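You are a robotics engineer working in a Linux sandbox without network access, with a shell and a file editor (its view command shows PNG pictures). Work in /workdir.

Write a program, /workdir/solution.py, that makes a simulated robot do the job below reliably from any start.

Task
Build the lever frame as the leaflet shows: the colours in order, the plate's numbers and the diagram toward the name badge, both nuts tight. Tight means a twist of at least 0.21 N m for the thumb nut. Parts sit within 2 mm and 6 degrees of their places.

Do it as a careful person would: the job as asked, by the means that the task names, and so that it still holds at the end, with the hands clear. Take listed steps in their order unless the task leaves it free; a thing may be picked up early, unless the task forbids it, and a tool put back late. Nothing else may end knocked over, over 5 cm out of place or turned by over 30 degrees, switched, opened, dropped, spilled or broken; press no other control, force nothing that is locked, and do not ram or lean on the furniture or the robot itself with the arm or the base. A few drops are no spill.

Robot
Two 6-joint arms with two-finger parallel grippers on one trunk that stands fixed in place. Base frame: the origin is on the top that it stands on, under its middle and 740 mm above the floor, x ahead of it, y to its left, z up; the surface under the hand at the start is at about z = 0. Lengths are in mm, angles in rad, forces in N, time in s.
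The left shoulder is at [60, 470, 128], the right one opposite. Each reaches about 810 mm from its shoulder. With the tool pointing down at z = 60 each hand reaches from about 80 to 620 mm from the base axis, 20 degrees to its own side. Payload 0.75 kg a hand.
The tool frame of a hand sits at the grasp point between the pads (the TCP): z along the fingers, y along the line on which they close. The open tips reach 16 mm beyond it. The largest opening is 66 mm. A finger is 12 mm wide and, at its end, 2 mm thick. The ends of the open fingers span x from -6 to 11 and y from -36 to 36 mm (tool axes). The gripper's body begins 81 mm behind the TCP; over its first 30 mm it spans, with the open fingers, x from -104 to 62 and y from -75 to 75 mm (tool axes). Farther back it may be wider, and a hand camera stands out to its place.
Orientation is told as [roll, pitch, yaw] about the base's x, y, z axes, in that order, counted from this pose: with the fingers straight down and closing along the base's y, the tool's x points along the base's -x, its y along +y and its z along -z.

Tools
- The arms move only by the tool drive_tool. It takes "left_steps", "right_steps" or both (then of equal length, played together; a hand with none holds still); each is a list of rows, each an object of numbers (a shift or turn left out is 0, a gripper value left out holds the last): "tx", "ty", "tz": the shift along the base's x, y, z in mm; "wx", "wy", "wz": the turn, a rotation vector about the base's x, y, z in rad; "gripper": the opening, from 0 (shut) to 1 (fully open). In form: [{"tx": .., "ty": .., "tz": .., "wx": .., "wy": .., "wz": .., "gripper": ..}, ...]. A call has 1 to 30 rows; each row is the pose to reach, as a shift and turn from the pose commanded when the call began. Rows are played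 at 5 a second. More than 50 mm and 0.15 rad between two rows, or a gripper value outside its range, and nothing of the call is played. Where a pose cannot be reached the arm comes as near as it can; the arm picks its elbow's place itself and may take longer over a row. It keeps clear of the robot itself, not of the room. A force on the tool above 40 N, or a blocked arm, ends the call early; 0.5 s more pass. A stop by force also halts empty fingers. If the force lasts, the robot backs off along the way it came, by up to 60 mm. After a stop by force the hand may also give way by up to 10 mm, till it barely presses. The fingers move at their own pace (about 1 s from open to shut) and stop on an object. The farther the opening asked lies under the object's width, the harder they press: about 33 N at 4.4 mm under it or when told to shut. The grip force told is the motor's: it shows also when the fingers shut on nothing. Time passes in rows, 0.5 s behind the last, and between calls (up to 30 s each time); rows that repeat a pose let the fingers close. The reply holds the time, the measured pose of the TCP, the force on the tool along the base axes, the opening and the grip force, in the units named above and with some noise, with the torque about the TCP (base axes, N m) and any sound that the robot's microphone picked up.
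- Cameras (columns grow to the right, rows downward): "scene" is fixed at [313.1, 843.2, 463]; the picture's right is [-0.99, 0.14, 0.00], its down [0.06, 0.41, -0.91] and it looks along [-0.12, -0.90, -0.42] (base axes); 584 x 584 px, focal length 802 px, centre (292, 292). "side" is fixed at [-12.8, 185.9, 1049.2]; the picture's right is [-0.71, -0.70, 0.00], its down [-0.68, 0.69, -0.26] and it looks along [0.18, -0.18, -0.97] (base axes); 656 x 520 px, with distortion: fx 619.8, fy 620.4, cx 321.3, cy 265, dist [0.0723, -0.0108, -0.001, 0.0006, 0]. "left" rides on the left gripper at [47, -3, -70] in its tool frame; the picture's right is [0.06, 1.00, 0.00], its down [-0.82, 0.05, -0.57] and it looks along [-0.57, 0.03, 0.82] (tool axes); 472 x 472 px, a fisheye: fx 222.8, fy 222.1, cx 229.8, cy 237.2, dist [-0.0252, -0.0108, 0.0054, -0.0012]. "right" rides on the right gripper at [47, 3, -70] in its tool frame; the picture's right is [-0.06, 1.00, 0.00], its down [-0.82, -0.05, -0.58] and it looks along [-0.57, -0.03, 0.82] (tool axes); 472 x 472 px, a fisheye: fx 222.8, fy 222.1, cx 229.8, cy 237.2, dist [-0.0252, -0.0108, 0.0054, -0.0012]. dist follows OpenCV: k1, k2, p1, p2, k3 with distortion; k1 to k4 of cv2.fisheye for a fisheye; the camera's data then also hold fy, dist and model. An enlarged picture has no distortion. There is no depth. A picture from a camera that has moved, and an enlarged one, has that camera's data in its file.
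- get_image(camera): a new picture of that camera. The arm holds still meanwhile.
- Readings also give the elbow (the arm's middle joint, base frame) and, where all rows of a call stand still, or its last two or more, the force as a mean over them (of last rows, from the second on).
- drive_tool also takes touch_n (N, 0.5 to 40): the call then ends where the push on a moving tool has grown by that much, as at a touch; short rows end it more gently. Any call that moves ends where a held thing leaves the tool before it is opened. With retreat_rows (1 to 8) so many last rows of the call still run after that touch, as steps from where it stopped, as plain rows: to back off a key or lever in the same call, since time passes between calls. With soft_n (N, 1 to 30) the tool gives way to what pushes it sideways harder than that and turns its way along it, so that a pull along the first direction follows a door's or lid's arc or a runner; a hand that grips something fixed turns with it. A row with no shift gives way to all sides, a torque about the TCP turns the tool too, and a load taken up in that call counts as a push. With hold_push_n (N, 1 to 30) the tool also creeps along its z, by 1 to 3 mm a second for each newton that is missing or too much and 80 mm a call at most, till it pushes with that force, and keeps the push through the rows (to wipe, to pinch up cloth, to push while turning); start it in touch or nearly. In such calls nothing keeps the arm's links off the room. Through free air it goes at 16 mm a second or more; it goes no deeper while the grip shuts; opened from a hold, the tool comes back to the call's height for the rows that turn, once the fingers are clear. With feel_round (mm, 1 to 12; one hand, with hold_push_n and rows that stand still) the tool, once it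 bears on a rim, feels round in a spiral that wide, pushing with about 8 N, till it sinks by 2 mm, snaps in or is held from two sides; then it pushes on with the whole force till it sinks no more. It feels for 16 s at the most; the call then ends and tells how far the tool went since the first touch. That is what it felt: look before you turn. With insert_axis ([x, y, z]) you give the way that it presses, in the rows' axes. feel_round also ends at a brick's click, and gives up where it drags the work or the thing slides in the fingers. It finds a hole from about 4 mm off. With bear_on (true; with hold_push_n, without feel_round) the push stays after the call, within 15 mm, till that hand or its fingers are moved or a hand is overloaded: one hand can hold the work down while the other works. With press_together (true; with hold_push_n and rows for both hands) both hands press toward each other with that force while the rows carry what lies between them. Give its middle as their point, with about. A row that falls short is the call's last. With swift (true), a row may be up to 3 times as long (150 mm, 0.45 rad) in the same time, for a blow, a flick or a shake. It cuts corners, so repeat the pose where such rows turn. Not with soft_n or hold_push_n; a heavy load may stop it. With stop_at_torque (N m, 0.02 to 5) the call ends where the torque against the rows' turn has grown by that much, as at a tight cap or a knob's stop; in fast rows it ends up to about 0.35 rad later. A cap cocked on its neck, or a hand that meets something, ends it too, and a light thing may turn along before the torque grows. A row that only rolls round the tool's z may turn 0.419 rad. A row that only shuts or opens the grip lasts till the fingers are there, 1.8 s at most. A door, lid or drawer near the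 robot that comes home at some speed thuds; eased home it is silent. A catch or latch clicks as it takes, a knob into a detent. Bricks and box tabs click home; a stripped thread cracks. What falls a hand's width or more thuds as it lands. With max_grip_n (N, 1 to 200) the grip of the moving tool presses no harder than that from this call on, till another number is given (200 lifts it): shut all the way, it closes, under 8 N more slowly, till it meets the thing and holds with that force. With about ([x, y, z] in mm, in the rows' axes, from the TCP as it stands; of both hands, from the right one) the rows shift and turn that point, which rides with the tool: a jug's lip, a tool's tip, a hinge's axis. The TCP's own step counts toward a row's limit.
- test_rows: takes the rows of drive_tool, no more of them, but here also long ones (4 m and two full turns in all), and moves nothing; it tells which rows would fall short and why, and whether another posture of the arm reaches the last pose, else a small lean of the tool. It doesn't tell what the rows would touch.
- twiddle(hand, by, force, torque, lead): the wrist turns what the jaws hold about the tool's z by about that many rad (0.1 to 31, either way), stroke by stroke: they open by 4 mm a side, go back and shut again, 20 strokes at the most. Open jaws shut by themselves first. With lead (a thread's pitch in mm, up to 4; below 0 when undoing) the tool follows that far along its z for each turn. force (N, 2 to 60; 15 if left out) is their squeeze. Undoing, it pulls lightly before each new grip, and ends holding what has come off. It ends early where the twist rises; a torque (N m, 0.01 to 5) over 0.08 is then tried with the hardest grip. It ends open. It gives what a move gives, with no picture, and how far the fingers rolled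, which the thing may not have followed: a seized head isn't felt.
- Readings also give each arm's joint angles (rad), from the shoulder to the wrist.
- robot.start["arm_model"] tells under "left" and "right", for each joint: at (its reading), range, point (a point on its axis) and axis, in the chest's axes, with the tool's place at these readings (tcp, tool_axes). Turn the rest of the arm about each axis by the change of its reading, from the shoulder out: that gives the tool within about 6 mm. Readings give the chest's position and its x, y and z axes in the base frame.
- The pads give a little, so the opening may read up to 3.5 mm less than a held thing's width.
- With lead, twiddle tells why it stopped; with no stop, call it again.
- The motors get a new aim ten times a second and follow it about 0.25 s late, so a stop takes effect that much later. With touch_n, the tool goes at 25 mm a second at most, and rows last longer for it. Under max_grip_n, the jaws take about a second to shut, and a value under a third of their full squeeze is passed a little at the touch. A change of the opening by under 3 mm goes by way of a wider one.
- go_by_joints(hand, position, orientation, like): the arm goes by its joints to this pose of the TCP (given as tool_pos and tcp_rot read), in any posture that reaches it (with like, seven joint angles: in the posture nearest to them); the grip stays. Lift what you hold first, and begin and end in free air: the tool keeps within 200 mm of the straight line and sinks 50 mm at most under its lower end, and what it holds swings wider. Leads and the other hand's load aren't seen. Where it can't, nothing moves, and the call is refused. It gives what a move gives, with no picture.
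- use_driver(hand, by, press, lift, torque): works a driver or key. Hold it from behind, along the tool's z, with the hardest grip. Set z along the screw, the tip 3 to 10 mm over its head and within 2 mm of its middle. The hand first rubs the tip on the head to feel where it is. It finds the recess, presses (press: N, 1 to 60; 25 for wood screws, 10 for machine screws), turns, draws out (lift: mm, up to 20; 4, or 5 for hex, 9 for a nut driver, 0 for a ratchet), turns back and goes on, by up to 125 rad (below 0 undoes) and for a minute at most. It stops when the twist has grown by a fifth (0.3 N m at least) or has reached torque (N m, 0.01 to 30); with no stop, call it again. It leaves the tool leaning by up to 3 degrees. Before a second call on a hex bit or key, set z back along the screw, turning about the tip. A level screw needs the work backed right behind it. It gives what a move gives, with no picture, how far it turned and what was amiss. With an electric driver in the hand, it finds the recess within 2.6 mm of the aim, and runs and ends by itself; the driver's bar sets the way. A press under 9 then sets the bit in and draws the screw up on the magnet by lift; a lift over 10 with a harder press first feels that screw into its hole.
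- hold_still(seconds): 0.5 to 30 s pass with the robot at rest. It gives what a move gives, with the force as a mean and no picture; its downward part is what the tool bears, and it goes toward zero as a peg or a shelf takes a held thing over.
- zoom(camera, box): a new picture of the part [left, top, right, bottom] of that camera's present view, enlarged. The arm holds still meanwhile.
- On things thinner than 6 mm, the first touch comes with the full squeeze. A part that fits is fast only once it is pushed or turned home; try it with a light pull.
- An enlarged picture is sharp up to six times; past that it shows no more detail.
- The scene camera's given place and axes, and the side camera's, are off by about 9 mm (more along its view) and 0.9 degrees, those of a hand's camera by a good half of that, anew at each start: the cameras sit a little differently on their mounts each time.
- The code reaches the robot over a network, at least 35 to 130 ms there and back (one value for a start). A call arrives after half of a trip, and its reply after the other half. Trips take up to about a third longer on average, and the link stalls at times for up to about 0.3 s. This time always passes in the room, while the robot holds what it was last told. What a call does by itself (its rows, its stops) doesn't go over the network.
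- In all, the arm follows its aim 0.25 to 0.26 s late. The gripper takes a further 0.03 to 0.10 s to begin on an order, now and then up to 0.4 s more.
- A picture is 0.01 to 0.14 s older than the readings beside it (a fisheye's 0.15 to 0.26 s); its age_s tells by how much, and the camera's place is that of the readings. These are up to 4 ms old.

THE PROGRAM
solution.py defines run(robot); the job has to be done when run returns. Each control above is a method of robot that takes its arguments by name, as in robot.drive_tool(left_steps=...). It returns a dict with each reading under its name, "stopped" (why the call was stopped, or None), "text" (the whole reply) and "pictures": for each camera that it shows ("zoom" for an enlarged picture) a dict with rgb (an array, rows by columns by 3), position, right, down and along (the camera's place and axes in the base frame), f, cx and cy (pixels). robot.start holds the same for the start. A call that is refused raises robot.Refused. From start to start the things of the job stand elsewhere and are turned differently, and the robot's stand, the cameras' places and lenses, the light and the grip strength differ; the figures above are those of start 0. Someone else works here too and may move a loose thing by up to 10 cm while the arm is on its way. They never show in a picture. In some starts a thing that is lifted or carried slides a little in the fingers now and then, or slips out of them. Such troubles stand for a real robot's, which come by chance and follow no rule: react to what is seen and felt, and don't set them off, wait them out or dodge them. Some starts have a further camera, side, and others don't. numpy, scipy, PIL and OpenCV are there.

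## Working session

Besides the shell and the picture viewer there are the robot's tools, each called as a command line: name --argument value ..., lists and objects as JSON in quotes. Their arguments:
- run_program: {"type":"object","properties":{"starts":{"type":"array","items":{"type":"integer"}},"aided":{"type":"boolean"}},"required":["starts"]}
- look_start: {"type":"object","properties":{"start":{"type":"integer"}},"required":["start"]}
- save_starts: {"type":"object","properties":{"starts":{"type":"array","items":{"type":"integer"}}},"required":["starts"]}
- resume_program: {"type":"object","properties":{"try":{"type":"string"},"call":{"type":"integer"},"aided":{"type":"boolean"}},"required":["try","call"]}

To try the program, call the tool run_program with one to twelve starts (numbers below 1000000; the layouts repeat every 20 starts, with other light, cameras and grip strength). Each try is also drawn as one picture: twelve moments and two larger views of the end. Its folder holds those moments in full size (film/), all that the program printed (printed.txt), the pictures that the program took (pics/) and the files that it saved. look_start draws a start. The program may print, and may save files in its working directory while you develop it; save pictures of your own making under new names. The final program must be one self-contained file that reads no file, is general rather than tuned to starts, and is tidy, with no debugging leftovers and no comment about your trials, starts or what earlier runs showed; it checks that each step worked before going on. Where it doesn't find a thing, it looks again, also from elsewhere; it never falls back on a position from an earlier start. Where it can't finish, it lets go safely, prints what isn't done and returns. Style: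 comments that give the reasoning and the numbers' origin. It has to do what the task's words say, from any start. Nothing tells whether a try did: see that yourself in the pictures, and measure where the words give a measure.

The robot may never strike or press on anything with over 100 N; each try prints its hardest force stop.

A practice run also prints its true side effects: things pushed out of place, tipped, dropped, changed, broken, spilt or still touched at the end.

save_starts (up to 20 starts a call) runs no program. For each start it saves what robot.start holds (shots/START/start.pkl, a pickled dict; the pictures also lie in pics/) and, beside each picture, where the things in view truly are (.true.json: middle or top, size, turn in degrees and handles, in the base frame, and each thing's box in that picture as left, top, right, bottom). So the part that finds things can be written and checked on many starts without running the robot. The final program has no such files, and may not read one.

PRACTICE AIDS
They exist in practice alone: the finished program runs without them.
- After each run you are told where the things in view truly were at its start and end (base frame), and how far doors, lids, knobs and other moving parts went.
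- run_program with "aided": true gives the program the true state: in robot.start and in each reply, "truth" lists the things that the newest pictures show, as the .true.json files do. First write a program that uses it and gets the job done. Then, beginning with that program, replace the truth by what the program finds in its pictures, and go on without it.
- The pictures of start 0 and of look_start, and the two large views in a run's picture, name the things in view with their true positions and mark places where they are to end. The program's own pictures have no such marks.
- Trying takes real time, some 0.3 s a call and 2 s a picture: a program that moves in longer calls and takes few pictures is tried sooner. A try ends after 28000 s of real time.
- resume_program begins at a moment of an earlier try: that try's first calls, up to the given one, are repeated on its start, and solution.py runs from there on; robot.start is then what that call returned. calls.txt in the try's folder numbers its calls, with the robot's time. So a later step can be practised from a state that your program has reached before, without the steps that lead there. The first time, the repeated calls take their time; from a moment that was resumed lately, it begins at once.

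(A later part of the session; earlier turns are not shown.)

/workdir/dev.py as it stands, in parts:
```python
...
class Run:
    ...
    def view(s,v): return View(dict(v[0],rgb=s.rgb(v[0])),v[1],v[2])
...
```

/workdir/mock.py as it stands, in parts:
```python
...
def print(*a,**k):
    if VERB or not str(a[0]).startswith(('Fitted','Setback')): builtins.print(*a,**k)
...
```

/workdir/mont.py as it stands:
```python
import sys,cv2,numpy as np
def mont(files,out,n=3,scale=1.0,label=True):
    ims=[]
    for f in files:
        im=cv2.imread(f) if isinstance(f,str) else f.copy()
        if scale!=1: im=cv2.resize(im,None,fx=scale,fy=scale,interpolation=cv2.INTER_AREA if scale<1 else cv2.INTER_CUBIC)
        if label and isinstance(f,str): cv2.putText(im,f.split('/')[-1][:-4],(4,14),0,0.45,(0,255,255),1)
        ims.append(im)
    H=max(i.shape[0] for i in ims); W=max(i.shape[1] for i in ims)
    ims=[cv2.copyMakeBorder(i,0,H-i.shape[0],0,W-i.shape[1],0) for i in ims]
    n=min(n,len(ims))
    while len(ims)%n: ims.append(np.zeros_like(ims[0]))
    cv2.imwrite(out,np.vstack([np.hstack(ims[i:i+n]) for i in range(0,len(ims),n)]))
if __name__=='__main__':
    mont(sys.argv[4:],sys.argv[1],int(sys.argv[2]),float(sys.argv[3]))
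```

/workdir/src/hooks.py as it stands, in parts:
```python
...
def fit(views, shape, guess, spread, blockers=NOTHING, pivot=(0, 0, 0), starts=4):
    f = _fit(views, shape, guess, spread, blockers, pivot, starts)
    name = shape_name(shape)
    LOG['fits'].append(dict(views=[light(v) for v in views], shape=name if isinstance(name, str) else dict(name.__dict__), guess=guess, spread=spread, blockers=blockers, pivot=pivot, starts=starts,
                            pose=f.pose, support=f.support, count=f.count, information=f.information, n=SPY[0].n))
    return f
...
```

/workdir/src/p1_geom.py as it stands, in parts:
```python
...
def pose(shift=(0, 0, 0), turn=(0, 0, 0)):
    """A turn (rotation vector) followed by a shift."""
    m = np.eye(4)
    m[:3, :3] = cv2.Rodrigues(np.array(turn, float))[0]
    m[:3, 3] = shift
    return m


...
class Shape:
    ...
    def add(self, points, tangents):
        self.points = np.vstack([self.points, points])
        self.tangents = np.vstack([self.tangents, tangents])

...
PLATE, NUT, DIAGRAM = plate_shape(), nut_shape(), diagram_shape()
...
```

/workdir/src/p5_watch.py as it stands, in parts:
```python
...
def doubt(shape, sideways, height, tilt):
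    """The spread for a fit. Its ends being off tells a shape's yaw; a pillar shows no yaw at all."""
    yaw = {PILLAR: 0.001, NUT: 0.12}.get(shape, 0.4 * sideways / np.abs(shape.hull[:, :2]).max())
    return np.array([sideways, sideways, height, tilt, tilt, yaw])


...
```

```bash
cd /workdir && cat > t35.py <<'E'
from dev import *
import re,collections
res=collections.defaultdict(list)
for s in (20,22,23,25,26,28,29,30):
    r=Run(f'028_start{s}'); P=open(r.dir+'/printed.txt').read()
    calls={int(m) for m in re.findall(r'\[(\d+) \d+s\] check ',P)}; done=set()
    for f in r.fits:
        n=f['views'][0][0]['call']
        if n in calls and n not in done:
            done.add(n); sh=globals()[f['shape']]; v=r.view(f['views'][0]); sp=doubt(sh,2,3,.003)
            g=fit([v],sh,f['guess'],sp,f['blockers']); z0=18 if sh is PLATE else 0 if f['guess'][0,3]<175 else 6
            res[f['shape']].append((g.pose[2,3]-z0,f['guess'][2,3]-z0,g.support,f['support']))
for k,v in res.items():
    v=np.array(v); print(k,len(v),'z err free: mean %.1f sd %.1f'%(v[:,0].mean(),v[:,0].std()),np.percentile(v[:,0],[0,100]),'guess range',np.percentile(v[:,1],[0,100]),'support',np.percentile(v[:,2],[0,10,50]),'old',np.percentile(v[:,3],[0,10,50]))
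E
python3 t35.py
```

```text
LEVER 50 z err free: mean 1.4 sd 3.8 [-9.66 19.18] guess range [-5.62 22.67] support [0.52 0.85 0.89] old [0.51 0.83 0.89]
PILLAR 25 z err free: mean 0.3 sd 1.0 [-2.88  1.69] guess range [-9.39  0.  ] support [0.67 0.69 0.76] old [0.46 0.59 0.76]
PLATE 9 z err free: mean 0.0 sd 0.7 [-0.91  1.27] guess range [0. 0.] support [0.83 0.83 0.88] old [0.83 0.83 0.88]
NUT 21 z err free: mean 0.4 sd 0.8 [-1.2   1.89] guess range [0. 0.] support [0.   0.78 0.83] old [0.   0.78 0.83]
DIAGRAM 6 z err free: mean 1.2 sd 2.0 [-2.09  4.62] guess range [0. 0.] support [0.77 0.79 0.83] old [0.77 0.77 0.81]
```

```bash
cd /workdir && wc -l src/*.py && cat build.py && cat src/hooks.py && cat src/dev_a.py && cat ed.py
```

```text
     3 src/dev_a.py
     2 src/dev_b.py
    43 src/dev_c.py
    29 src/dev_close.py
    37 src/dev_lever.py
    14 src/dev_settle.py
    11 src/dev_small.py
    18 src/dev_survey.py
   107 src/hooks.py
   355 src/p1_geom.py
   221 src/p2_vision.py
   284 src/p3_arm.py
   120 src/p4_bench.py
   297 src/p5_watch.py
   183 src/p6_handle.py
   236 src/p7_steps.py
  1960 total
"""python3 build.py            -> final solution.py
   python3 build.py X [ckpt]   -> dev build with hooks + src/dev_X.py (ckpt: a pickle to embed as CKPT)"""
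import sys,glob,base64,zlib
parts=[open(f).read() for f in sorted(glob.glob('/workdir/src/p[0-9]*.py'))]
if len(sys.argv)>1:
    parts.append(open('/workdir/src/hooks.py').read())
    if len(sys.argv)>2: parts.append('CKPT=%r\n'%base64.b64encode(zlib.compress(open(sys.argv[2],'rb').read())))
    parts.append(open(f'/workdir/src/dev_{sys.argv[1]}.py').read())
src='\n'.join(parts); compile(src,'solution.py','exec'); open('/workdir/solution.py','w').write(src); print(len(src.splitlines()),'lines')
# ---- development hooks ----
import pickle, base64, zlib, time, os, traceback
np.set_printoptions(precision=2, suppress=True, linewidth=170)
LOG = dict(fits=[], moves=[], looks=[], truth=[], notes=[], replies=[], pics=[])
class Spy:
    def __init__(s, robot, n=0):
        s.r, s.n, s.start, s.Refused, s.t, s.truth = robot, n, robot.start, robot.Refused, 0, {}
        s.see(robot.start)
    def see(s, out):
        s.t = out.get('time', s.t)
        tr = out.get('truth')
        if tr:
            LOG['truth'].append((s.n, tr))
    def __getattr__(s, name):
        if name.startswith('__'): raise AttributeError(name)
        def call(**k):
            out = getattr(s.r, name)(**k); s.n += 1; s.see(out)
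            for c, p in (out.get('pictures') or {}).items(): p['call'] = s.n; p['cam'] = c; LOG['pics'].append(s.n)
            if name not in ('zoom', 'get_image'):
                LOG['replies'].append((s.n, name, {a: b for a, b in k.items() if 'steps' not in a}, {a: b for a, b in out.items() if a not in ('pictures', 'truth', 'arm_model')}))
            return out
        return call
SPY = [None]
def shape_name(shape):
    return next((k for k, v in globals().items() if v is shape), None) or shape
def light(v):
    return ({k: x for k, x in v.lens.items() if k != 'rgb'}, v.camera, v.blockers)
_fit = fit
def fit(views, shape, guess, spread, blockers=NOTHING, pivot=(0, 0, 0), starts=4):
    f = _fit(views, shape, guess, spread, blockers, pivot, starts)
    name = shape_name(shape)
    LOG['fits'].append(dict(views=[light(v) for v in views], shape=name if isinstance(name, str) else dict(name.__dict__), guess=guess, spread=spread, blockers=blockers, pivot=pivot, starts=starts,
                            pose=f.pose, support=f.support, count=f.count, information=f.information, n=SPY[0].n))
    return f
_move = Arm.move
def move(self, *a, **k):
    before = self.joints
    try: return _move(self, *a, **k)
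    finally: LOG['moves'].append(dict(n=SPY[0].n, side=self.side, before=before, goal=self.goal, joints=self.joints, aim=self.solve(self.aim, self.joints), heading=self.heading, sag=self.sag, k=k,
                                      off=difference(self.pose, self.forward(self.goal + self.offsets)[0]), tool=self.pose))
Arm.move = move
_look = Arm.look
def look(self, points=None):
    v = _look(self, points)
    LOG['looks'].append(dict(n=SPY[0].n, side=self.side, view=light(v), joints=self.joints, gap=self.gap, tool=self.pose, mount=self.mount, offsets=self.offsets))
    return v
Arm.look = look
def freeze(o):
    if isinstance(o, Spy): return ('@spy',)
    if isinstance(o, Shape): return ('@shape', shape_name(o))
    if isinstance(o, dict): return {k: freeze(v) for k, v in o.items()}
    if isinstance(o, list): return [freeze(v) for v in o]
    if isinstance(o, tuple): return ('@tuple', [freeze(v) for v in o])
    if type(o).__name__ in ('Arm', 'Job', 'Part', 'Fit'): return ('@obj', type(o).__name__, id(o), freeze(o.__dict__))
    if isinstance(o, np.ndarray) and o.dtype == np.uint8: return np.zeros_like(o)
    return o
def thaw(o, seen):
    if isinstance(o, tuple) and o and isinstance(o[0], str) and o[0][:1] == '@':
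        if o[0] == '@spy': return SPY[0]
        if o[0] == '@tuple': return tuple(thaw(o[1], seen))
        if o[0] == '@shape': return globals()[o[1]]
        if o[2] not in seen:
            seen[o[2]] = x = object.__new__(globals()[o[1]]); x.__dict__.update(thaw(o[3], seen))
        return seen[o[2]]
    if isinstance(o, dict): return {k: thaw(v, seen) for k, v in o.items()}
    if isinstance(o, list): return [thaw(v, seen) for v in o]
    return o
def checkpoint(job, name):
    SPY[0].hold_still(seconds=0.5)
    pickle.dump((SPY[0].n, freeze(job)), open(f'ck_{name}.pkl', 'wb')); print('checkpoint', name, 'call', SPY[0].n, 't', SPY[0].t)
def restore():
    SPY[0].n, state = pickle.loads(zlib.decompress(base64.b64decode(CKPT)))
    job = thaw(state, {}); JOB.append(job)
    return job
def say(*a): print(f'[{SPY[0].n} {SPY[0].t:.0f}s]', ' '.join(str(x) for x in a).replace('np.float64', '').replace('  ', ' ').replace('  ', ' '))
def xyzw(m): return np.r_[m[:3, 3], np.degrees(turn_of(m))]
JOB = []
_init = Bench.__init__
def init(self, robot): JOB.append(self); _init(self, robot)
Bench.__init__ = init
_run = globals().get('run')
def run(robot):
    SPY[0] = Spy(robot); t = time.time()
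    try: experiment(SPY[0])
    except Exception:
        traceback.print_exc(limit=-3, file=__import__('sys').stdout)
        if JOB: pickle.dump((SPY[0].n, freeze(JOB[-1])), open('ck_fail.pkl', 'wb'))
    finally:
        pickle.dump(LOG, open('log.pkl', 'wb')); print('calls', SPY[0].n, 'time', SPY[0].t, 'real', round(time.time() - t))

def truth_now(word):
    seen = {}
    for n, tr in LOG['truth'][-3:]:
        for t in tr:
            if word in t['name']: seen[(t['name'], *np.round(t['centre'], -1))] = t
    return [(t['centre'], t['yaw'], t['tilt']) for t in seen.values()]
def report(job, part=None):
    if part is None: return ''
    checkpoint(job, 'trouble%d' % SPY[0].n)
    return 'thought', np.round(xyzw(part.pose)), 'true', truth_now(part.name.split()[0]), 'base', truth_now('base')
_manage = Job.manage
def manage(self, step, *a):
    if a: say('STEP', step.__name__, a[0].name)
    ok = _manage(self, step, *a)
    if ok and a and (a[0] in (self.levers[-1], self.pillars[-1], self.plate, self.nuts[-1])): checkpoint(self, a[0].name.split()[-1])
    return ok
Job.manage = manage
def experiment(robot):
    _run(robot)
    for _ in range(1): print('.' * 2000)
def sub(f,a,b,n=1):
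    f='/workdir/src/'+f; import glob; f=glob.glob(f+'*')[0] if not f.endswith('.py') else f
    s=open(f).read(); assert s.count(a)>=1,(f,a); assert n==0 or s.count(a)==n,(f,a,s.count(a)); open(f,'w').write(s.replace(a,b))
```

```bash
cd /workdir && cat src/p1_geom.py
```

```text
import functools

import cv2
import numpy as np
from scipy.optimize import least_squares
from scipy.sparse.csgraph import dijkstra

# ----------------------------------------------------------------------------------------------
# Poses (4 x 4 matrices, mm)
# ----------------------------------------------------------------------------------------------


def unit(v):
    return v / np.linalg.norm(v, axis=-1, keepdims=True)


def pose(shift=(0, 0, 0), turn=(0, 0, 0)):
    """A turn (rotation vector) followed by a shift."""
    m = np.eye(4)
    m[:3, :3] = cv2.Rodrigues(np.array(turn, float))[0]
    m[:3, 3] = shift
    return m


def standing(x, y, z, yaw=0.0):
    return pose((x, y, z), (0, 0, yaw))


def inverse(m):
    out = np.eye(4)
    out[:3, :3] = m[:3, :3].T
    out[:3, 3] = -m[:3, :3].T @ m[:3, 3]
    return out


def apply(m, points):
    return np.asarray(points, float) @ m[:3, :3].T + m[:3, 3]


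def turn_of(m):
    r = m[:3, :3]
    axis = np.array([r[2, 1] - r[1, 2], r[0, 2] - r[2, 0], r[1, 0] - r[0, 1]]) / 2
    sine, cosine = np.linalg.norm(axis), (np.trace(r) - 1) / 2
    if cosine < -0.99:
        return cv2.Rodrigues(np.ascontiguousarray(r))[0].ravel()
    return axis * np.arctan2(sine, cosine) / sine if sine > 1e-12 else axis


def difference(a, b):
    """The shift and the turn, in outer axes, that lead from pose b to pose a."""
    return np.r_[a[:3, 3] - b[:3, 3], turn_of(a @ inverse(b))]


def moved(m, step):
    """The inverse of difference: pose m shifted, and turned about its own origin."""
    out = pose(turn=step[3:]) @ m
    out[:3, 3] = m[:3, 3] + step[:3]
    return out


def raised(m, height):
    return pose((0, 0, height)) @ m


def yaw_of(m):
    return np.arctan2(m[1, 0], m[0, 0])


def tilt_of(m):
    return np.arccos(np.clip(m[2, 2], -1, 1))


def wrap(angle, period=2 * np.pi):
    return (angle + period / 2) % period - period / 2


def from_axes(x, y, z, origin):
    u, _, v = np.linalg.svd(np.array([x, y, z], float).T)
    m = pose(origin)
    m[:3, :3] = u @ v
    return m


# ----------------------------------------------------------------------------------------------
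# Shapes: the edges that a camera sees of a thing, and the solids that hide what lies behind it
# ----------------------------------------------------------------------------------------------

class Shape:
    def __init__(self, spacing):
        self.spacing = spacing                 # mm between two samples on an edge
        self.points = np.zeros((0, 3))
        self.tangents = np.zeros((0, 3))
        self.tubes = []                        # round bodies, whose outline depends on the view
        self.solids = np.zeros((0, 6, 4))      # six planes each; inside, n . p + d < 0
        self.hull = np.zeros((0, 3))           # points on the solids' edges, to measure clearance

    def add(self, points, tangents):
        self.points = np.vstack([self.points, points])
        self.tangents = np.vstack([self.tangents, tangents])

    def edge(self, a, b, sparse=1):
        a, b = np.array(a, float), np.array(b, float)
        length = np.linalg.norm(b - a)
        n = max(1, round(length / self.spacing / sparse))
        end = min(0.2, 1.0 / length)           # corners are blurred, so samples keep off them
        t = end + (1 - 2 * end) * (np.arange(n) + 0.5) / n
        self.add(a + t[:, None] * (b - a), np.tile((b - a) / length, (n, 1)))

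    def rectangle(self, x, y, z, sparse=1):
        for i in (0, 1):
            self.edge((x[0], y[i], z), (x[1], y[i], z), sparse)
            self.edge((x[i], y[0], z), (x[i], y[1], z), sparse)

    def posts(self, x, y, z):
        for a in x:
            for b in y:
                self.edge((a, b, z[0]), (a, b, z[1]))

    def solid(self, x, y, z, x_top=None, y_top=None):
        """A box, or a tapering one if its far end spans x_top and y_top."""
        planes = [(0, 0, -1, z[0]), (0, 0, 1, -z[1])]
        for axis, low, high in ((0, x, x_top or x), (1, y, y_top or y)):
            for i, sign in ((0, -1), (1, 1)):
                slope = (high[i] - low[i]) / (z[1] - z[0])
                plane = np.array([0, 0, -slope, slope * z[0] - low[i]])
                plane[axis] = 1
                planes.append(sign * plane / np.hypot(1, slope))
        self.solids = np.concatenate([self.solids, [planes]])
        ends = ((x, y, z[0]), (x_top or x, y_top or y, z[1]))
        ends = np.array([[(u[i], v[j], w) for i, j in ((0, 0), (0, 1), (1, 1), (1, 0))] for u, v, w in ends])
        for a, b in zip(np.vstack([*ends, ends[0]]), np.vstack([*np.roll(ends, 1, 1), ends[1]])):
            self.hull = np.vstack([self.hull, np.linspace(a, b, 2 + int(np.linalg.norm(b - a) / 15))])
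        self.hull = np.unique(self.hull.round(3), axis=0)

    def box(self, x, y, z, foot=True, sparse=1):
        self.rectangle(x, y, z[1], sparse)
        self.posts(x, y, z)
        if foot:
            self.rectangle(x, y, z[0], sparse)
        self.solid(x, y, z)

    def ring(self, x, y, z, radius):
        n = max(12, round(2 * np.pi * radius / self.spacing))
        a = np.arange(n) * 2 * np.pi / n
        out = np.c_[np.cos(a), np.sin(a), 0 * a]
        self.add([x, y, z] + radius * out, np.c_[-out[:, 1], out[:, 0], 0 * a])

    def round_solid(self, x, y, z, radius):
        """Squares with their corners on the circle stand in for a cylinder."""
        for a in np.arange(4) * np.pi / 8:
            square = Shape(1)
            side = (-0.707 * radius, 0.707 * radius)
            square.solid(side, side, z)
            self.solids = np.concatenate([self.solids, square.solids_at(standing(x, y, 0, a))])
            self.hull = np.vstack([self.hull, apply(standing(x, y, 0, a), square.hull)])

    def tube(self, x, y, z, radius):
        self.tubes.append((x, y, z, radius))

    def solids_at(self, place):
        return self.solids @ inverse(place)

    def samples(self, eye):
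        """Points on the edges and the edges' directions, for an eye at this place."""
        points, tangents = [self.points], [self.tangents]
        for x, y, z, radius in self.tubes:
            away = max(np.hypot(eye[0] - x, eye[1] - y), 1e-6)
            if away < 1.3 * radius:
                away = np.nan                  # seen end-on, a tube has no sides
            n = max(2, round((z[1] - z[0]) / self.spacing))
            heights = z[0] + (z[1] - z[0]) * (np.arange(n) + 0.5) / n
            for sign in (-1, 1):
                a = np.arctan2(eye[1] - y, eye[0] - x) + sign * np.arccos(radius / away)
                spot = np.tile([x + radius * np.cos(a), y + radius * np.sin(a)], (n, 1))
                points.append(np.c_[spot, heights])
                tangents.append(np.tile([0.0, 0.0, 1.0], (n, 1)))
        return np.vstack(points), np.vstack(tangents)


def hidden(eye, points, solids):
    """Which points lie behind a solid. Solids shrink by 0.15 mm so as not to hide their own edges."""
    if not len(solids):
        return np.zeros(len(points), bool)
    start = (solids[..., :3] @ eye + solids[..., 3] + 0.15)[..., None]
    rate = solids[..., :3] @ (points - eye).T
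    t = -start / np.where(np.abs(rate) < 1e-9, 1e-9, rate)
    enters = np.where(rate < 0, t, 0).max(1)
    leaves = np.where(rate >= 0, t, 1).min(1)
    return (enters < leaves).any(0)


def clearance(shape, place, other, other_place):
    """The gap between two shapes; below zero they cut into each other."""
    between = inverse(other_place) @ place
    gaps = []
    for points, body in ((apply(between, shape.hull), other), (apply(inverse(between), other.hull), shape)):
        # Only the points nearest to the box round the body can matter.
        out = np.maximum(body.hull.min(0) - points, points - body.hull.max(0)).max(1)
        near = points[out < 30]
        if not len(near):
            gaps.append(out.min())
        else:
            beyond = body.solids[..., :3] @ near.T + body.solids[..., 3:]
            gaps.append((np.linalg.norm(beyond.clip(0), axis=1) + beyond.max(1).clip(max=0)).min())
    return min(gaps)


def span(half, middle=0.0):
    return (middle - half, middle + half)


# The kit, measured in enlarged pictures. Every part has its origin under its middle, x along the
# row of levers (from number 1 to number 6), y away from the name badge and z up.
SLAB_TOP, GRID_TOP, GROOVE_TOP, STUD_TOP = 18.0, 30.0, 32.0, 72.0
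ROW_Y, GROOVE_Y, STUD_X = -18.0, 44.0, 122.0
SOCKET_X = [30.0 * (i - 2.5) for i in range(6)]
BLOCK_TOP, STEM_TOP, LEVER_TOP = 34.8, 93.0, 121.0
PILLAR_TOP, PLATE_TOP, NUT_TOP, DIAGRAM_TOP = 34.5, 5.0, 14.0, 108.0
BOARD_TOP, PLATE_REST = 6.0, 18.0


def base_shape():
    s = Shape(5)
    # The slab's edges are rounded, which takes 0.5 mm off its outline.
    s.box(span(144.4), span(59.5), (0, SLAB_TOP - 0.4), foot=False, sparse=2)
    s.rectangle(span(144.9), span(60), 0.3, sparse=2)
    x, y, inner, z = span(94), span(28, ROW_Y), span(22.3, ROW_Y), (SLAB_TOP - 1, GRID_TOP)
    s.rectangle(x, y, GRID_TOP)
    s.rectangle(x, y, SLAB_TOP, sparse=2)
    s.solid(x, (y[0], inner[0]), z)
    s.solid(x, (inner[1], y[1]), z)
    bars = [x[0]]
    for middle in SOCKET_X:
        s.rectangle(span(9.33, middle), inner, GRID_TOP)
        bars += span(9.33, middle)
    for bar in zip(bars[::2], bars[1::2] + [x[1]]):
        s.solid(bar, y, z)
    x, y, z = span(87.9), span(12, GROOVE_Y), (SLAB_TOP - 1, GROOVE_TOP)
    inner_x, inner_y = span(80.4), span(6.4, GROOVE_Y)
    s.rectangle(x, y, GROOVE_TOP, sparse=1.5)
    s.rectangle(inner_x, inner_y, GROOVE_TOP)
    s.solid(x, (y[0], inner_y[0]), z)
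    s.solid(x, (inner_y[1], y[1]), z)
    s.solid((x[0], inner_x[0]), y, z)
    s.solid((inner_x[1], x[1]), y, z)
    for x in (-STUD_X, STUD_X):
        s.tube(x, ROW_Y, (SLAB_TOP + 6, STUD_TOP - 2), 3.95)
        s.ring(x, ROW_Y, STUD_TOP - 0.1, 2.96)
        s.round_solid(x, ROW_Y, (SLAB_TOP, STUD_TOP - 1.5), 3.95)
    return s


def lever_shape():
    s = Shape(2)
    s.box(span(8.9), span(21.8), (0.5, BLOCK_TOP))
    low, high, z = (-8.0, 4.0), (-6.5, 2.5), (BLOCK_TOP, STEM_TOP)
    for x in span(2.95):
        for i in (0, 1):
            s.edge((x, low[i], z[0]), (x, high[i], z[1]), sparse=2)
    s.solid(span(2.95), low, z, y_top=high)
    s.tube(0, -2, (STEM_TOP + 6, LEVER_TOP - 6), 3.1)
    s.solid(span(2.3), (-4.3, 8), (STEM_TOP, LEVER_TOP))               # the handle and its catch
    return s


def pillar_shape():
    s = Shape(1.5)
    s.ring(0, 0, PILLAR_TOP - 0.3, 8.9)
    s.ring(0, 0, PILLAR_TOP - 0.3, 4.65)
    s.ring(0, 0, 0.3, 8.95)
    s.tube(0, 0, (2, PILLAR_TOP - 2), 8.95)
    s.round_solid(0, 0, (0.3, PILLAR_TOP - 0.3), 8.9)
    return s


def plate_shape():
    s = Shape(4)
    s.box(span(135.85), span(24.8), (0, PLATE_TOP), sparse=2)
    for x in SOCKET_X:
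        s.rectangle(span(5.15, x), span(11.95), PLATE_TOP)
    for x in (-STUD_X, STUD_X):
        s.ring(x, 0, PLATE_TOP, 4.75)
    s.rectangle(span(95), (-24, -14), PLATE_TOP + 0.5, sparse=2)        # the strip of numbers
    return s


def nut_shape():
    """Twelve flats, 29 mm across, two of them facing along y; under them is a narrow collar."""
    s = Shape(2)
    for a in (np.arange(12) + 0.5) * np.pi / 6:
        for z in (4.5, NUT_TOP - 0.3):
            s.edge(*[(15 * np.cos(b), 15 * np.sin(b), z) for b in (a, a + np.pi / 6)])
    s.ring(0, 0, NUT_TOP - 0.3, 4.35)
    s.round_solid(0, 0, (4.5, NUT_TOP - 0.3), 14.5)
    s.solid(span(5), span(5), (0, 4.5))
    return s


def diagram_shape():
    """A thin panel on a thicker foot, with a light card on its face."""
    s = Shape(5)
    s.box(span(79.2), span(2.45), (16, DIAGRAM_TOP), foot=False)
    s.box(span(79.9), span(5.9), (0, 16), sparse=2)
    for x in span(75):
        s.edge((x, -2.5, 18.6), (x, -2.5, 104))
    for z in (18.6, 104):
        s.edge((-75, -2.5, z), (75, -2.5, z))
    return s


def leaflet_shape():
    """In the robot's axes: it leans back behind the work, and is only ever in the way."""
    s = Shape(5)
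    s.solid((390, 600), (-180, 280), (0, 266), x_top=(582, 600))
    return s


def column_shape():
    """The robot's own trunk, which it keeps its hands off, but not what they hold."""
    s = Shape(5)
    s.solid(span(50), span(50), (0, 400))
    return s


def fingers_shape(gap):
    """In tool axes. The tips are 10 mm wide, lie 3.7 mm toward the camera and meet first."""
    s = Shape(1.2)
    for sign in (-1, 1):
        def y(out):
            return sign * (gap / 2 + out)
        s.edge((8.8, y(0), 16), (-1.4, y(0), 16))
        s.edge((8.8, y(1.2), 16), (15.5, y(11.5), -14), sparse=1.3)
        s.edge((-1.4, y(0), 16), (-15.7, y(3.9), -24), sparse=1.8)
        # The solids are a little larger than the fingers, whose blurred rim misleads as well.
        s.solid((-22, 21), sorted((y(4), y(22))), (-34, 17), (-2, 9.4), sorted((y(-0.6), y(1.8))))
        s.solid((-32, 27), sorted((y(4), y(34))), (-90, -30))
    s.solid((-42, 28), span(80), (-120, -80))
    return s


@functools.cache
def hand_shape(gap):
    """The whole hand, as the fixed cameras show it: fingers, rail, fisheye and a second camera."""
    s = fingers_shape(gap)
    s.solid((30, 66), span(14), (-92, -62))
    s.solid((-108, -30), span(27), (-140, -93))
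    s.solid(span(35), span(35), (-200, -120))
    return s


BASE, LEVER, PILLAR = base_shape(), lever_shape(), pillar_shape()
PLATE, NUT, DIAGRAM = plate_shape(), nut_shape(), diagram_shape()
LEAFLET, COLUMN = leaflet_shape(), column_shape()
NOTHING = np.zeros((0, 6, 4))
```

```bash
cd /workdir && cat src/p2_vision.py
```

```text
# ----------------------------------------------------------------------------------------------
# Seeing: a shape is laid over a picture and moved till its edges lie on the picture's edges
# ----------------------------------------------------------------------------------------------

DIRECTIONS = 8          # edges are sorted by their direction, in steps of 22.5 degrees
FAINTEST_EDGE = 5.0     # grey levels per pixel; the cameras' grain stays under it once smoothed


def lens_pixels(lens, points):
    """Column and row of points given in camera axes."""
    centre = np.array([lens["cx"], lens["cy"]])
    if lens.get("model") != "fisheye":
        return points[..., :2] / np.maximum(points[..., 2:], 1e-3) * lens["f"] + centre
    out = np.linalg.norm(points[..., :2], axis=-1, keepdims=True)
    angle = np.arctan2(out, points[..., 2:])
    bent = angle * (1 + sum(k * angle ** (2 * i + 2) for i, k in enumerate(lens["dist"])))
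    return points[..., :2] * bent / np.maximum(out, 1e-9) * [lens["f"], lens["fy"]] + centre


class View:
    """One picture, the camera's pose, and the solids (the fingers) that are in its way."""

    def __init__(self, picture, camera, blockers=NOTHING):
        self.lens, self.camera, self.blockers = picture, camera, blockers
        self.image = cv2.GaussianBlur(picture["rgb"].astype(np.float32), (0, 0), 0.7)
        self.size = np.array(self.image.shape[1::-1])
        self.distances = None

    def pixels(self, points):
        return lens_pixels(self.lens, apply(inverse(self.camera), points))

    def shows(self, points, pixels):
        inside = ((pixels > 4) & (pixels < self.size - 5)).all(-1)
        if self.lens.get("model") == "fisheye":
            inside &= np.linalg.norm(pixels - self.size / 2, axis=-1) < self.size[0] / 2 - 10
        return inside & ((points - self.camera[:3, 3]) @ self.camera[:3, 2] > 5)

    def colours(self, pixels):
        where = pixels.astype(np.float32).reshape(-1, *pixels.shape[-2:])
        found = cv2.remap(self.image, where, None, cv2.INTER_CUBIC, borderMode=cv2.BORDER_REPLICATE)
        return found.reshape(*pixels.shape[:-1], 3)

    def edge_distance(self, pixels, normals):
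        """How far each pixel lies from the nearest edge that runs the same way."""
        if self.distances is None:
            gx = cv2.Sobel(self.image, cv2.CV_32F, 1, 0)
            gy = cv2.Sobel(self.image, cv2.CV_32F, 0, 1)
            channel = (gx ** 2 + gy ** 2).argmax(2)[..., None]
            gx, gy = (np.take_along_axis(g, channel, 2)[..., 0] for g in (gx, gy))
            edges = cv2.Canny(gx.astype(np.int16), gy.astype(np.int16), 5 * FAINTEST_EDGE,
                              8 * FAINTEST_EDGE, L2gradient=True) > 0
            angle, step = np.arctan2(gy, gx), np.pi / DIRECTIONS
            self.distances = np.array([cv2.distanceTransform(
                np.uint8(~(edges & (np.abs(wrap(angle - i * step, np.pi)) < 0.9 * step))),
                cv2.DIST_L2, 3) for i in range(DIRECTIONS)])
        sort = np.round(np.arctan2(normals[:, 1], normals[:, 0]) / np.pi * DIRECTIONS).astype(int)
        at = np.clip(pixels + 0.5, 0, self.size - 1).astype(int)
        return self.distances[sort % DIRECTIONS, at[..., 1], at[..., 0]]

    def edge_offsets(self, pixels, normals, reach):
        """For each pixel, the signed way along its normal to the likeliest edge (NaN: none)."""
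        way = np.arange(-reach - 1, reach + 1.01, 0.5)
        line = pixels[:, None] + way[:, None] * normals[:, None]
        side = 1.5 * normals[:, None, ::-1] * [1, -1]
        profile = (self.colours(line - side) + self.colours(line) + self.colours(line + side)) / 3
        slope = np.linalg.norm(profile[:, 2:] - profile[:, :-2], axis=2)
        before, here, after, way = slope[:, :-2], slope[:, 1:-1], slope[:, 2:], way[2:-2]
        peak = (here >= before) & (here > after) & (here > FAINTEST_EDGE)
        worth = np.where(peak, np.sqrt(here) * np.exp(-(way / reach) ** 2), 0)
        best = np.arange(len(pixels)), worth.argmax(1)
        bend = np.minimum(before[best] - 2 * here[best] + after[best], -1e-6)
        offsets = way[best[1]] + 0.25 * (before[best] - after[best]) / bend
        return np.where(worth[best] > 0, offsets, np.nan)


class Outline:
    """The visible edge samples of a shape in one view, and how they move with the shape."""

    def __init__(self, view, shape, place, blockers, pivot=(0, 0, 0), chosen=None):
        points, tangents = shape.samples(apply(inverse(place), view.camera[:3, 3]))
        if chosen is None:
            chosen = np.flatnonzero(np.isfinite(points[:, 0]))
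            world = apply(place, points[chosen])
            shown = view.shows(world, view.pixels(world))
            solids = np.concatenate([shape.solids_at(place), blockers, view.blockers])
            chosen = chosen[shown][~hidden(view.camera[:3, 3], world[shown], solids)]
        self.chosen = chosen = chosen[np.isfinite(points[chosen, 0])]
        points, tangents = points[chosen], tangents[chosen]
        nudged = points + 0.1 * np.vstack([np.zeros(3), np.eye(3)])[:, None]
        pixels = view.pixels(apply(place, nudged))
        self.pixels = pixels[0]
        shift = np.moveaxis(pixels[1:] - pixels[0], 0, 2) / 0.1        # pixels per mm, n x 2 x 3
        self.motion = np.concatenate([shift, np.cross((points - pivot)[:, None], shift)], 2)
        along = np.einsum("nij,nj->ni", shift, tangents)
        length = np.maximum(np.linalg.norm(along, axis=1), 1e-9)
        self.normals = along[:, ::-1] * [1, -1] / length[:, None]
        # An edge seen end-on piles its samples on a few pixels; they count for that much less.
        self.weights = np.minimum(length / np.linalg.norm(shift, axis=(1, 2)) * 1.41, 1) ** 2

    def misfit(self, view, steps, cap, most=120):
        """Mean distance from the picture's edges (0 to 1) after each of these steps."""
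        some = slice(None, None, len(self.pixels) // most + 1)
        pixels = self.pixels[some] + np.einsum("nij,kj->kni", self.motion[some], steps, optimize=True)
        far = np.minimum(view.edge_distance(pixels, self.normals[some]), cap) / cap
        return far @ self.weights[some] / self.weights[some].sum()


class Fit:
    def __init__(self, place, support=0.0, count=0.0, information=None):
        self.pose = place
        self.support = support          # share of the visible outline that lies on edges
        self.count = count              # samples that do
        self.information = information  # inverse covariance of shift and turn, in the part's axes
        self.evidence = 2 * count - count / support if support else -np.inf     # these, less the others


def stepped(place, step, pivot):
    """place, shifted along its own axes and turned about its own point pivot."""
    return place @ pose(np.add(pivot, step[:3]), step[3:]) @ pose(np.negative(pivot))


def refine(views, shape, guess, spread, blockers, pivot, step, reaches):
    """Gauss-Newton on the edges' offsets, looking less and less far for each sample's edge."""
    chosen = [None] * len(views)
    for k, reach in enumerate(reaches):
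        place = stepped(guess, step, pivot)
        outlines = [Outline(view, shape, place, blockers, pivot, None if k % 3 == 0 else seen)
                    for view, seen in zip(views, chosen)]
        chosen = [outline.chosen for outline in outlines]
        used = [(v, o) for v, o in zip(views, outlines) if len(o.pixels)]
        if sum(o.weights.sum() for o in outlines) < 8:
            return Fit(guess), step
        offsets = np.concatenate([v.edge_offsets(o.pixels, o.normals, reach) for v, o in used])
        rates = np.vstack([np.einsum("ni,nij->nj", o.normals, o.motion) for _, o in used])
        shares = np.concatenate([o.weights for _, o in used])
        found = np.isfinite(offsets)
        offsets = np.where(found, offsets, 0)
        # Neighbouring samples err alike, so all of them together count as 40, each good to 0.4 px.
        trust = min(1, 40 / shares.sum()) / max(0.4, reach / 5) ** 2
        change = np.zeros(6)
        for _ in range(4):
            left = offsets - rates @ change
            weights = trust * shares * found / (1 + (left / (0.25 * reach)) ** 2)
            information = rates.T * weights @ rates
            change = np.linalg.solve(information + np.diag(spread ** -2),
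                                     rates.T @ (weights * offsets) - step / spread ** 2)
        step = step + change
    count = shares @ (found * np.exp(-((offsets - rates @ change) / 1.2) ** 2))
    return Fit(stepped(guess, step, pivot), count / shares.sum(), count, information), step


def fit(views, shape, guess, spread, blockers=NOTHING, pivot=(0, 0, 0), starts=4):
    """The shape's pose near guess. spread: how far off guess may be (mm and rad, its own axes)."""
    spread = np.array(spread, float)
    outlines = [(v, Outline(v, shape, guess, blockers, pivot)) for v in views]
    outlines = [(v, o) for v, o in outlines if o.weights.sum() >= 4]
    if not outlines:
        return Fit(guess)
    motion = np.concatenate([o.motion for _, o in outlines])
    apart = np.einsum("nij,nik->jk", motion, motion) / len(motion)    # mean square pixels a step

    def misfit(steps, cap):
        unlikely = 0.004 * ((steps / spread) ** 2).sum(1)
        return np.mean([o.misfit(v, steps, cap) for v, o in outlines], 0) + unlikely

    # Parallel edges make for many false fits: try poses at random, and follow the best few.
    chance = np.random.default_rng(0)
    steps = np.vstack([np.zeros(6), chance.normal(size=(1500, 6)) * spread * 1.2])
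    cap = np.clip(np.sqrt(np.diag(apart) @ spread ** 2) / 2, 3, 8)
    for scale in (0.35, 0.15):
        best = steps[np.argsort(misfit(steps, cap))[:30]]
        steps = np.vstack([best, np.repeat(best, 25, 0) + chance.normal(size=(750, 6)) * spread * scale])
        cap = max(3, cap * 0.7)
    steps, fits = steps[np.argsort(misfit(steps, cap))[:300]], []
    while len(steps) and len(fits) < starts:
        found, step = refine(views, shape, guess, spread, blockers, pivot, steps[0],
                             (5, 4, 3, 2.5, 2, 2))
        fits.append((found.support - 0.002 * ((step / spread) ** 2).sum(), found))
        for tried in (steps[0], step):
            steps = steps[np.einsum("kj,jl,kl->k", steps - tried, apart, steps - tried) > 2.0 ** 2]
    return max(fits, key=lambda pair: pair[0])[1]


def apart(a, b, shape, by=4):
    """Whether a shape at these two poses is more than one sighting of the same thing."""
    if shape in (PILLAR, NUT):                  # their yaw makes no difference
        a, b = (apply(m, [(0, 0, 0), (0, 0, shape.hull[:, 2].max())]) for m in (a, b))
        return np.abs(a.mean(0) - b.mean(0)).max() > by or abs(unit(a[1] - a[0]) @ unit(b[1] - b[0])) < 0.95
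    step = difference(a, b)
    return np.linalg.norm(step[:3]) > by or np.linalg.norm(step[3:]) > by / 27


def search(view, shape, rests, middle, half, yaws, blockers=NOTHING, most=8, possible=None):
    """Likely poses of the shape anywhere in a square of the table, best first.

    rests: its poses on the spot (how it lies, how high) before it is turned by one of yaws."""
    tile = 50.0                                 # over this width a shape's look hardly changes
    scale = np.linalg.norm(view.camera[:3, 3] - [*middle, 0]) / view.lens["f"]      # mm a pixel
    ticks = np.arange(-tile / 2, tile / 2, max(2.0 * scale, 1.2))
    grid = np.array([(x, y, 0) for x in ticks for y in ticks])
    count = int(np.ceil(2 * half / tile))
    found = []
    for index in np.ndindex(count, count):
        spot = middle + (np.array(index) - (count - 1) / 2) * tile
        for yaw in yaws:
            for rest in rests:
                if shape is PILLAR and tilt_of(rest) < 0.1 and yaw != yaws[0]:
                    continue
                place = standing(*spot, 0, yaw) @ rest
                outline = Outline(view, shape, place, blockers)
                if outline.weights.sum() < 0.15 * len(shape.points):
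                    continue
                misfit = outline.misfit(view, np.c_[grid @ place[:3, :3], 0 * grid], 4, most=90)
                found.append((misfit.min(), pose(grid[misfit.argmin()]) @ place))
    poses = []
    for _, place in sorted(found, key=lambda pair: pair[0]):
        if len(poses) < most and all(apart(place, other, shape, 8) for other in poses):
            if possible is None or possible(place):
                poses.append(place)
    return poses
```

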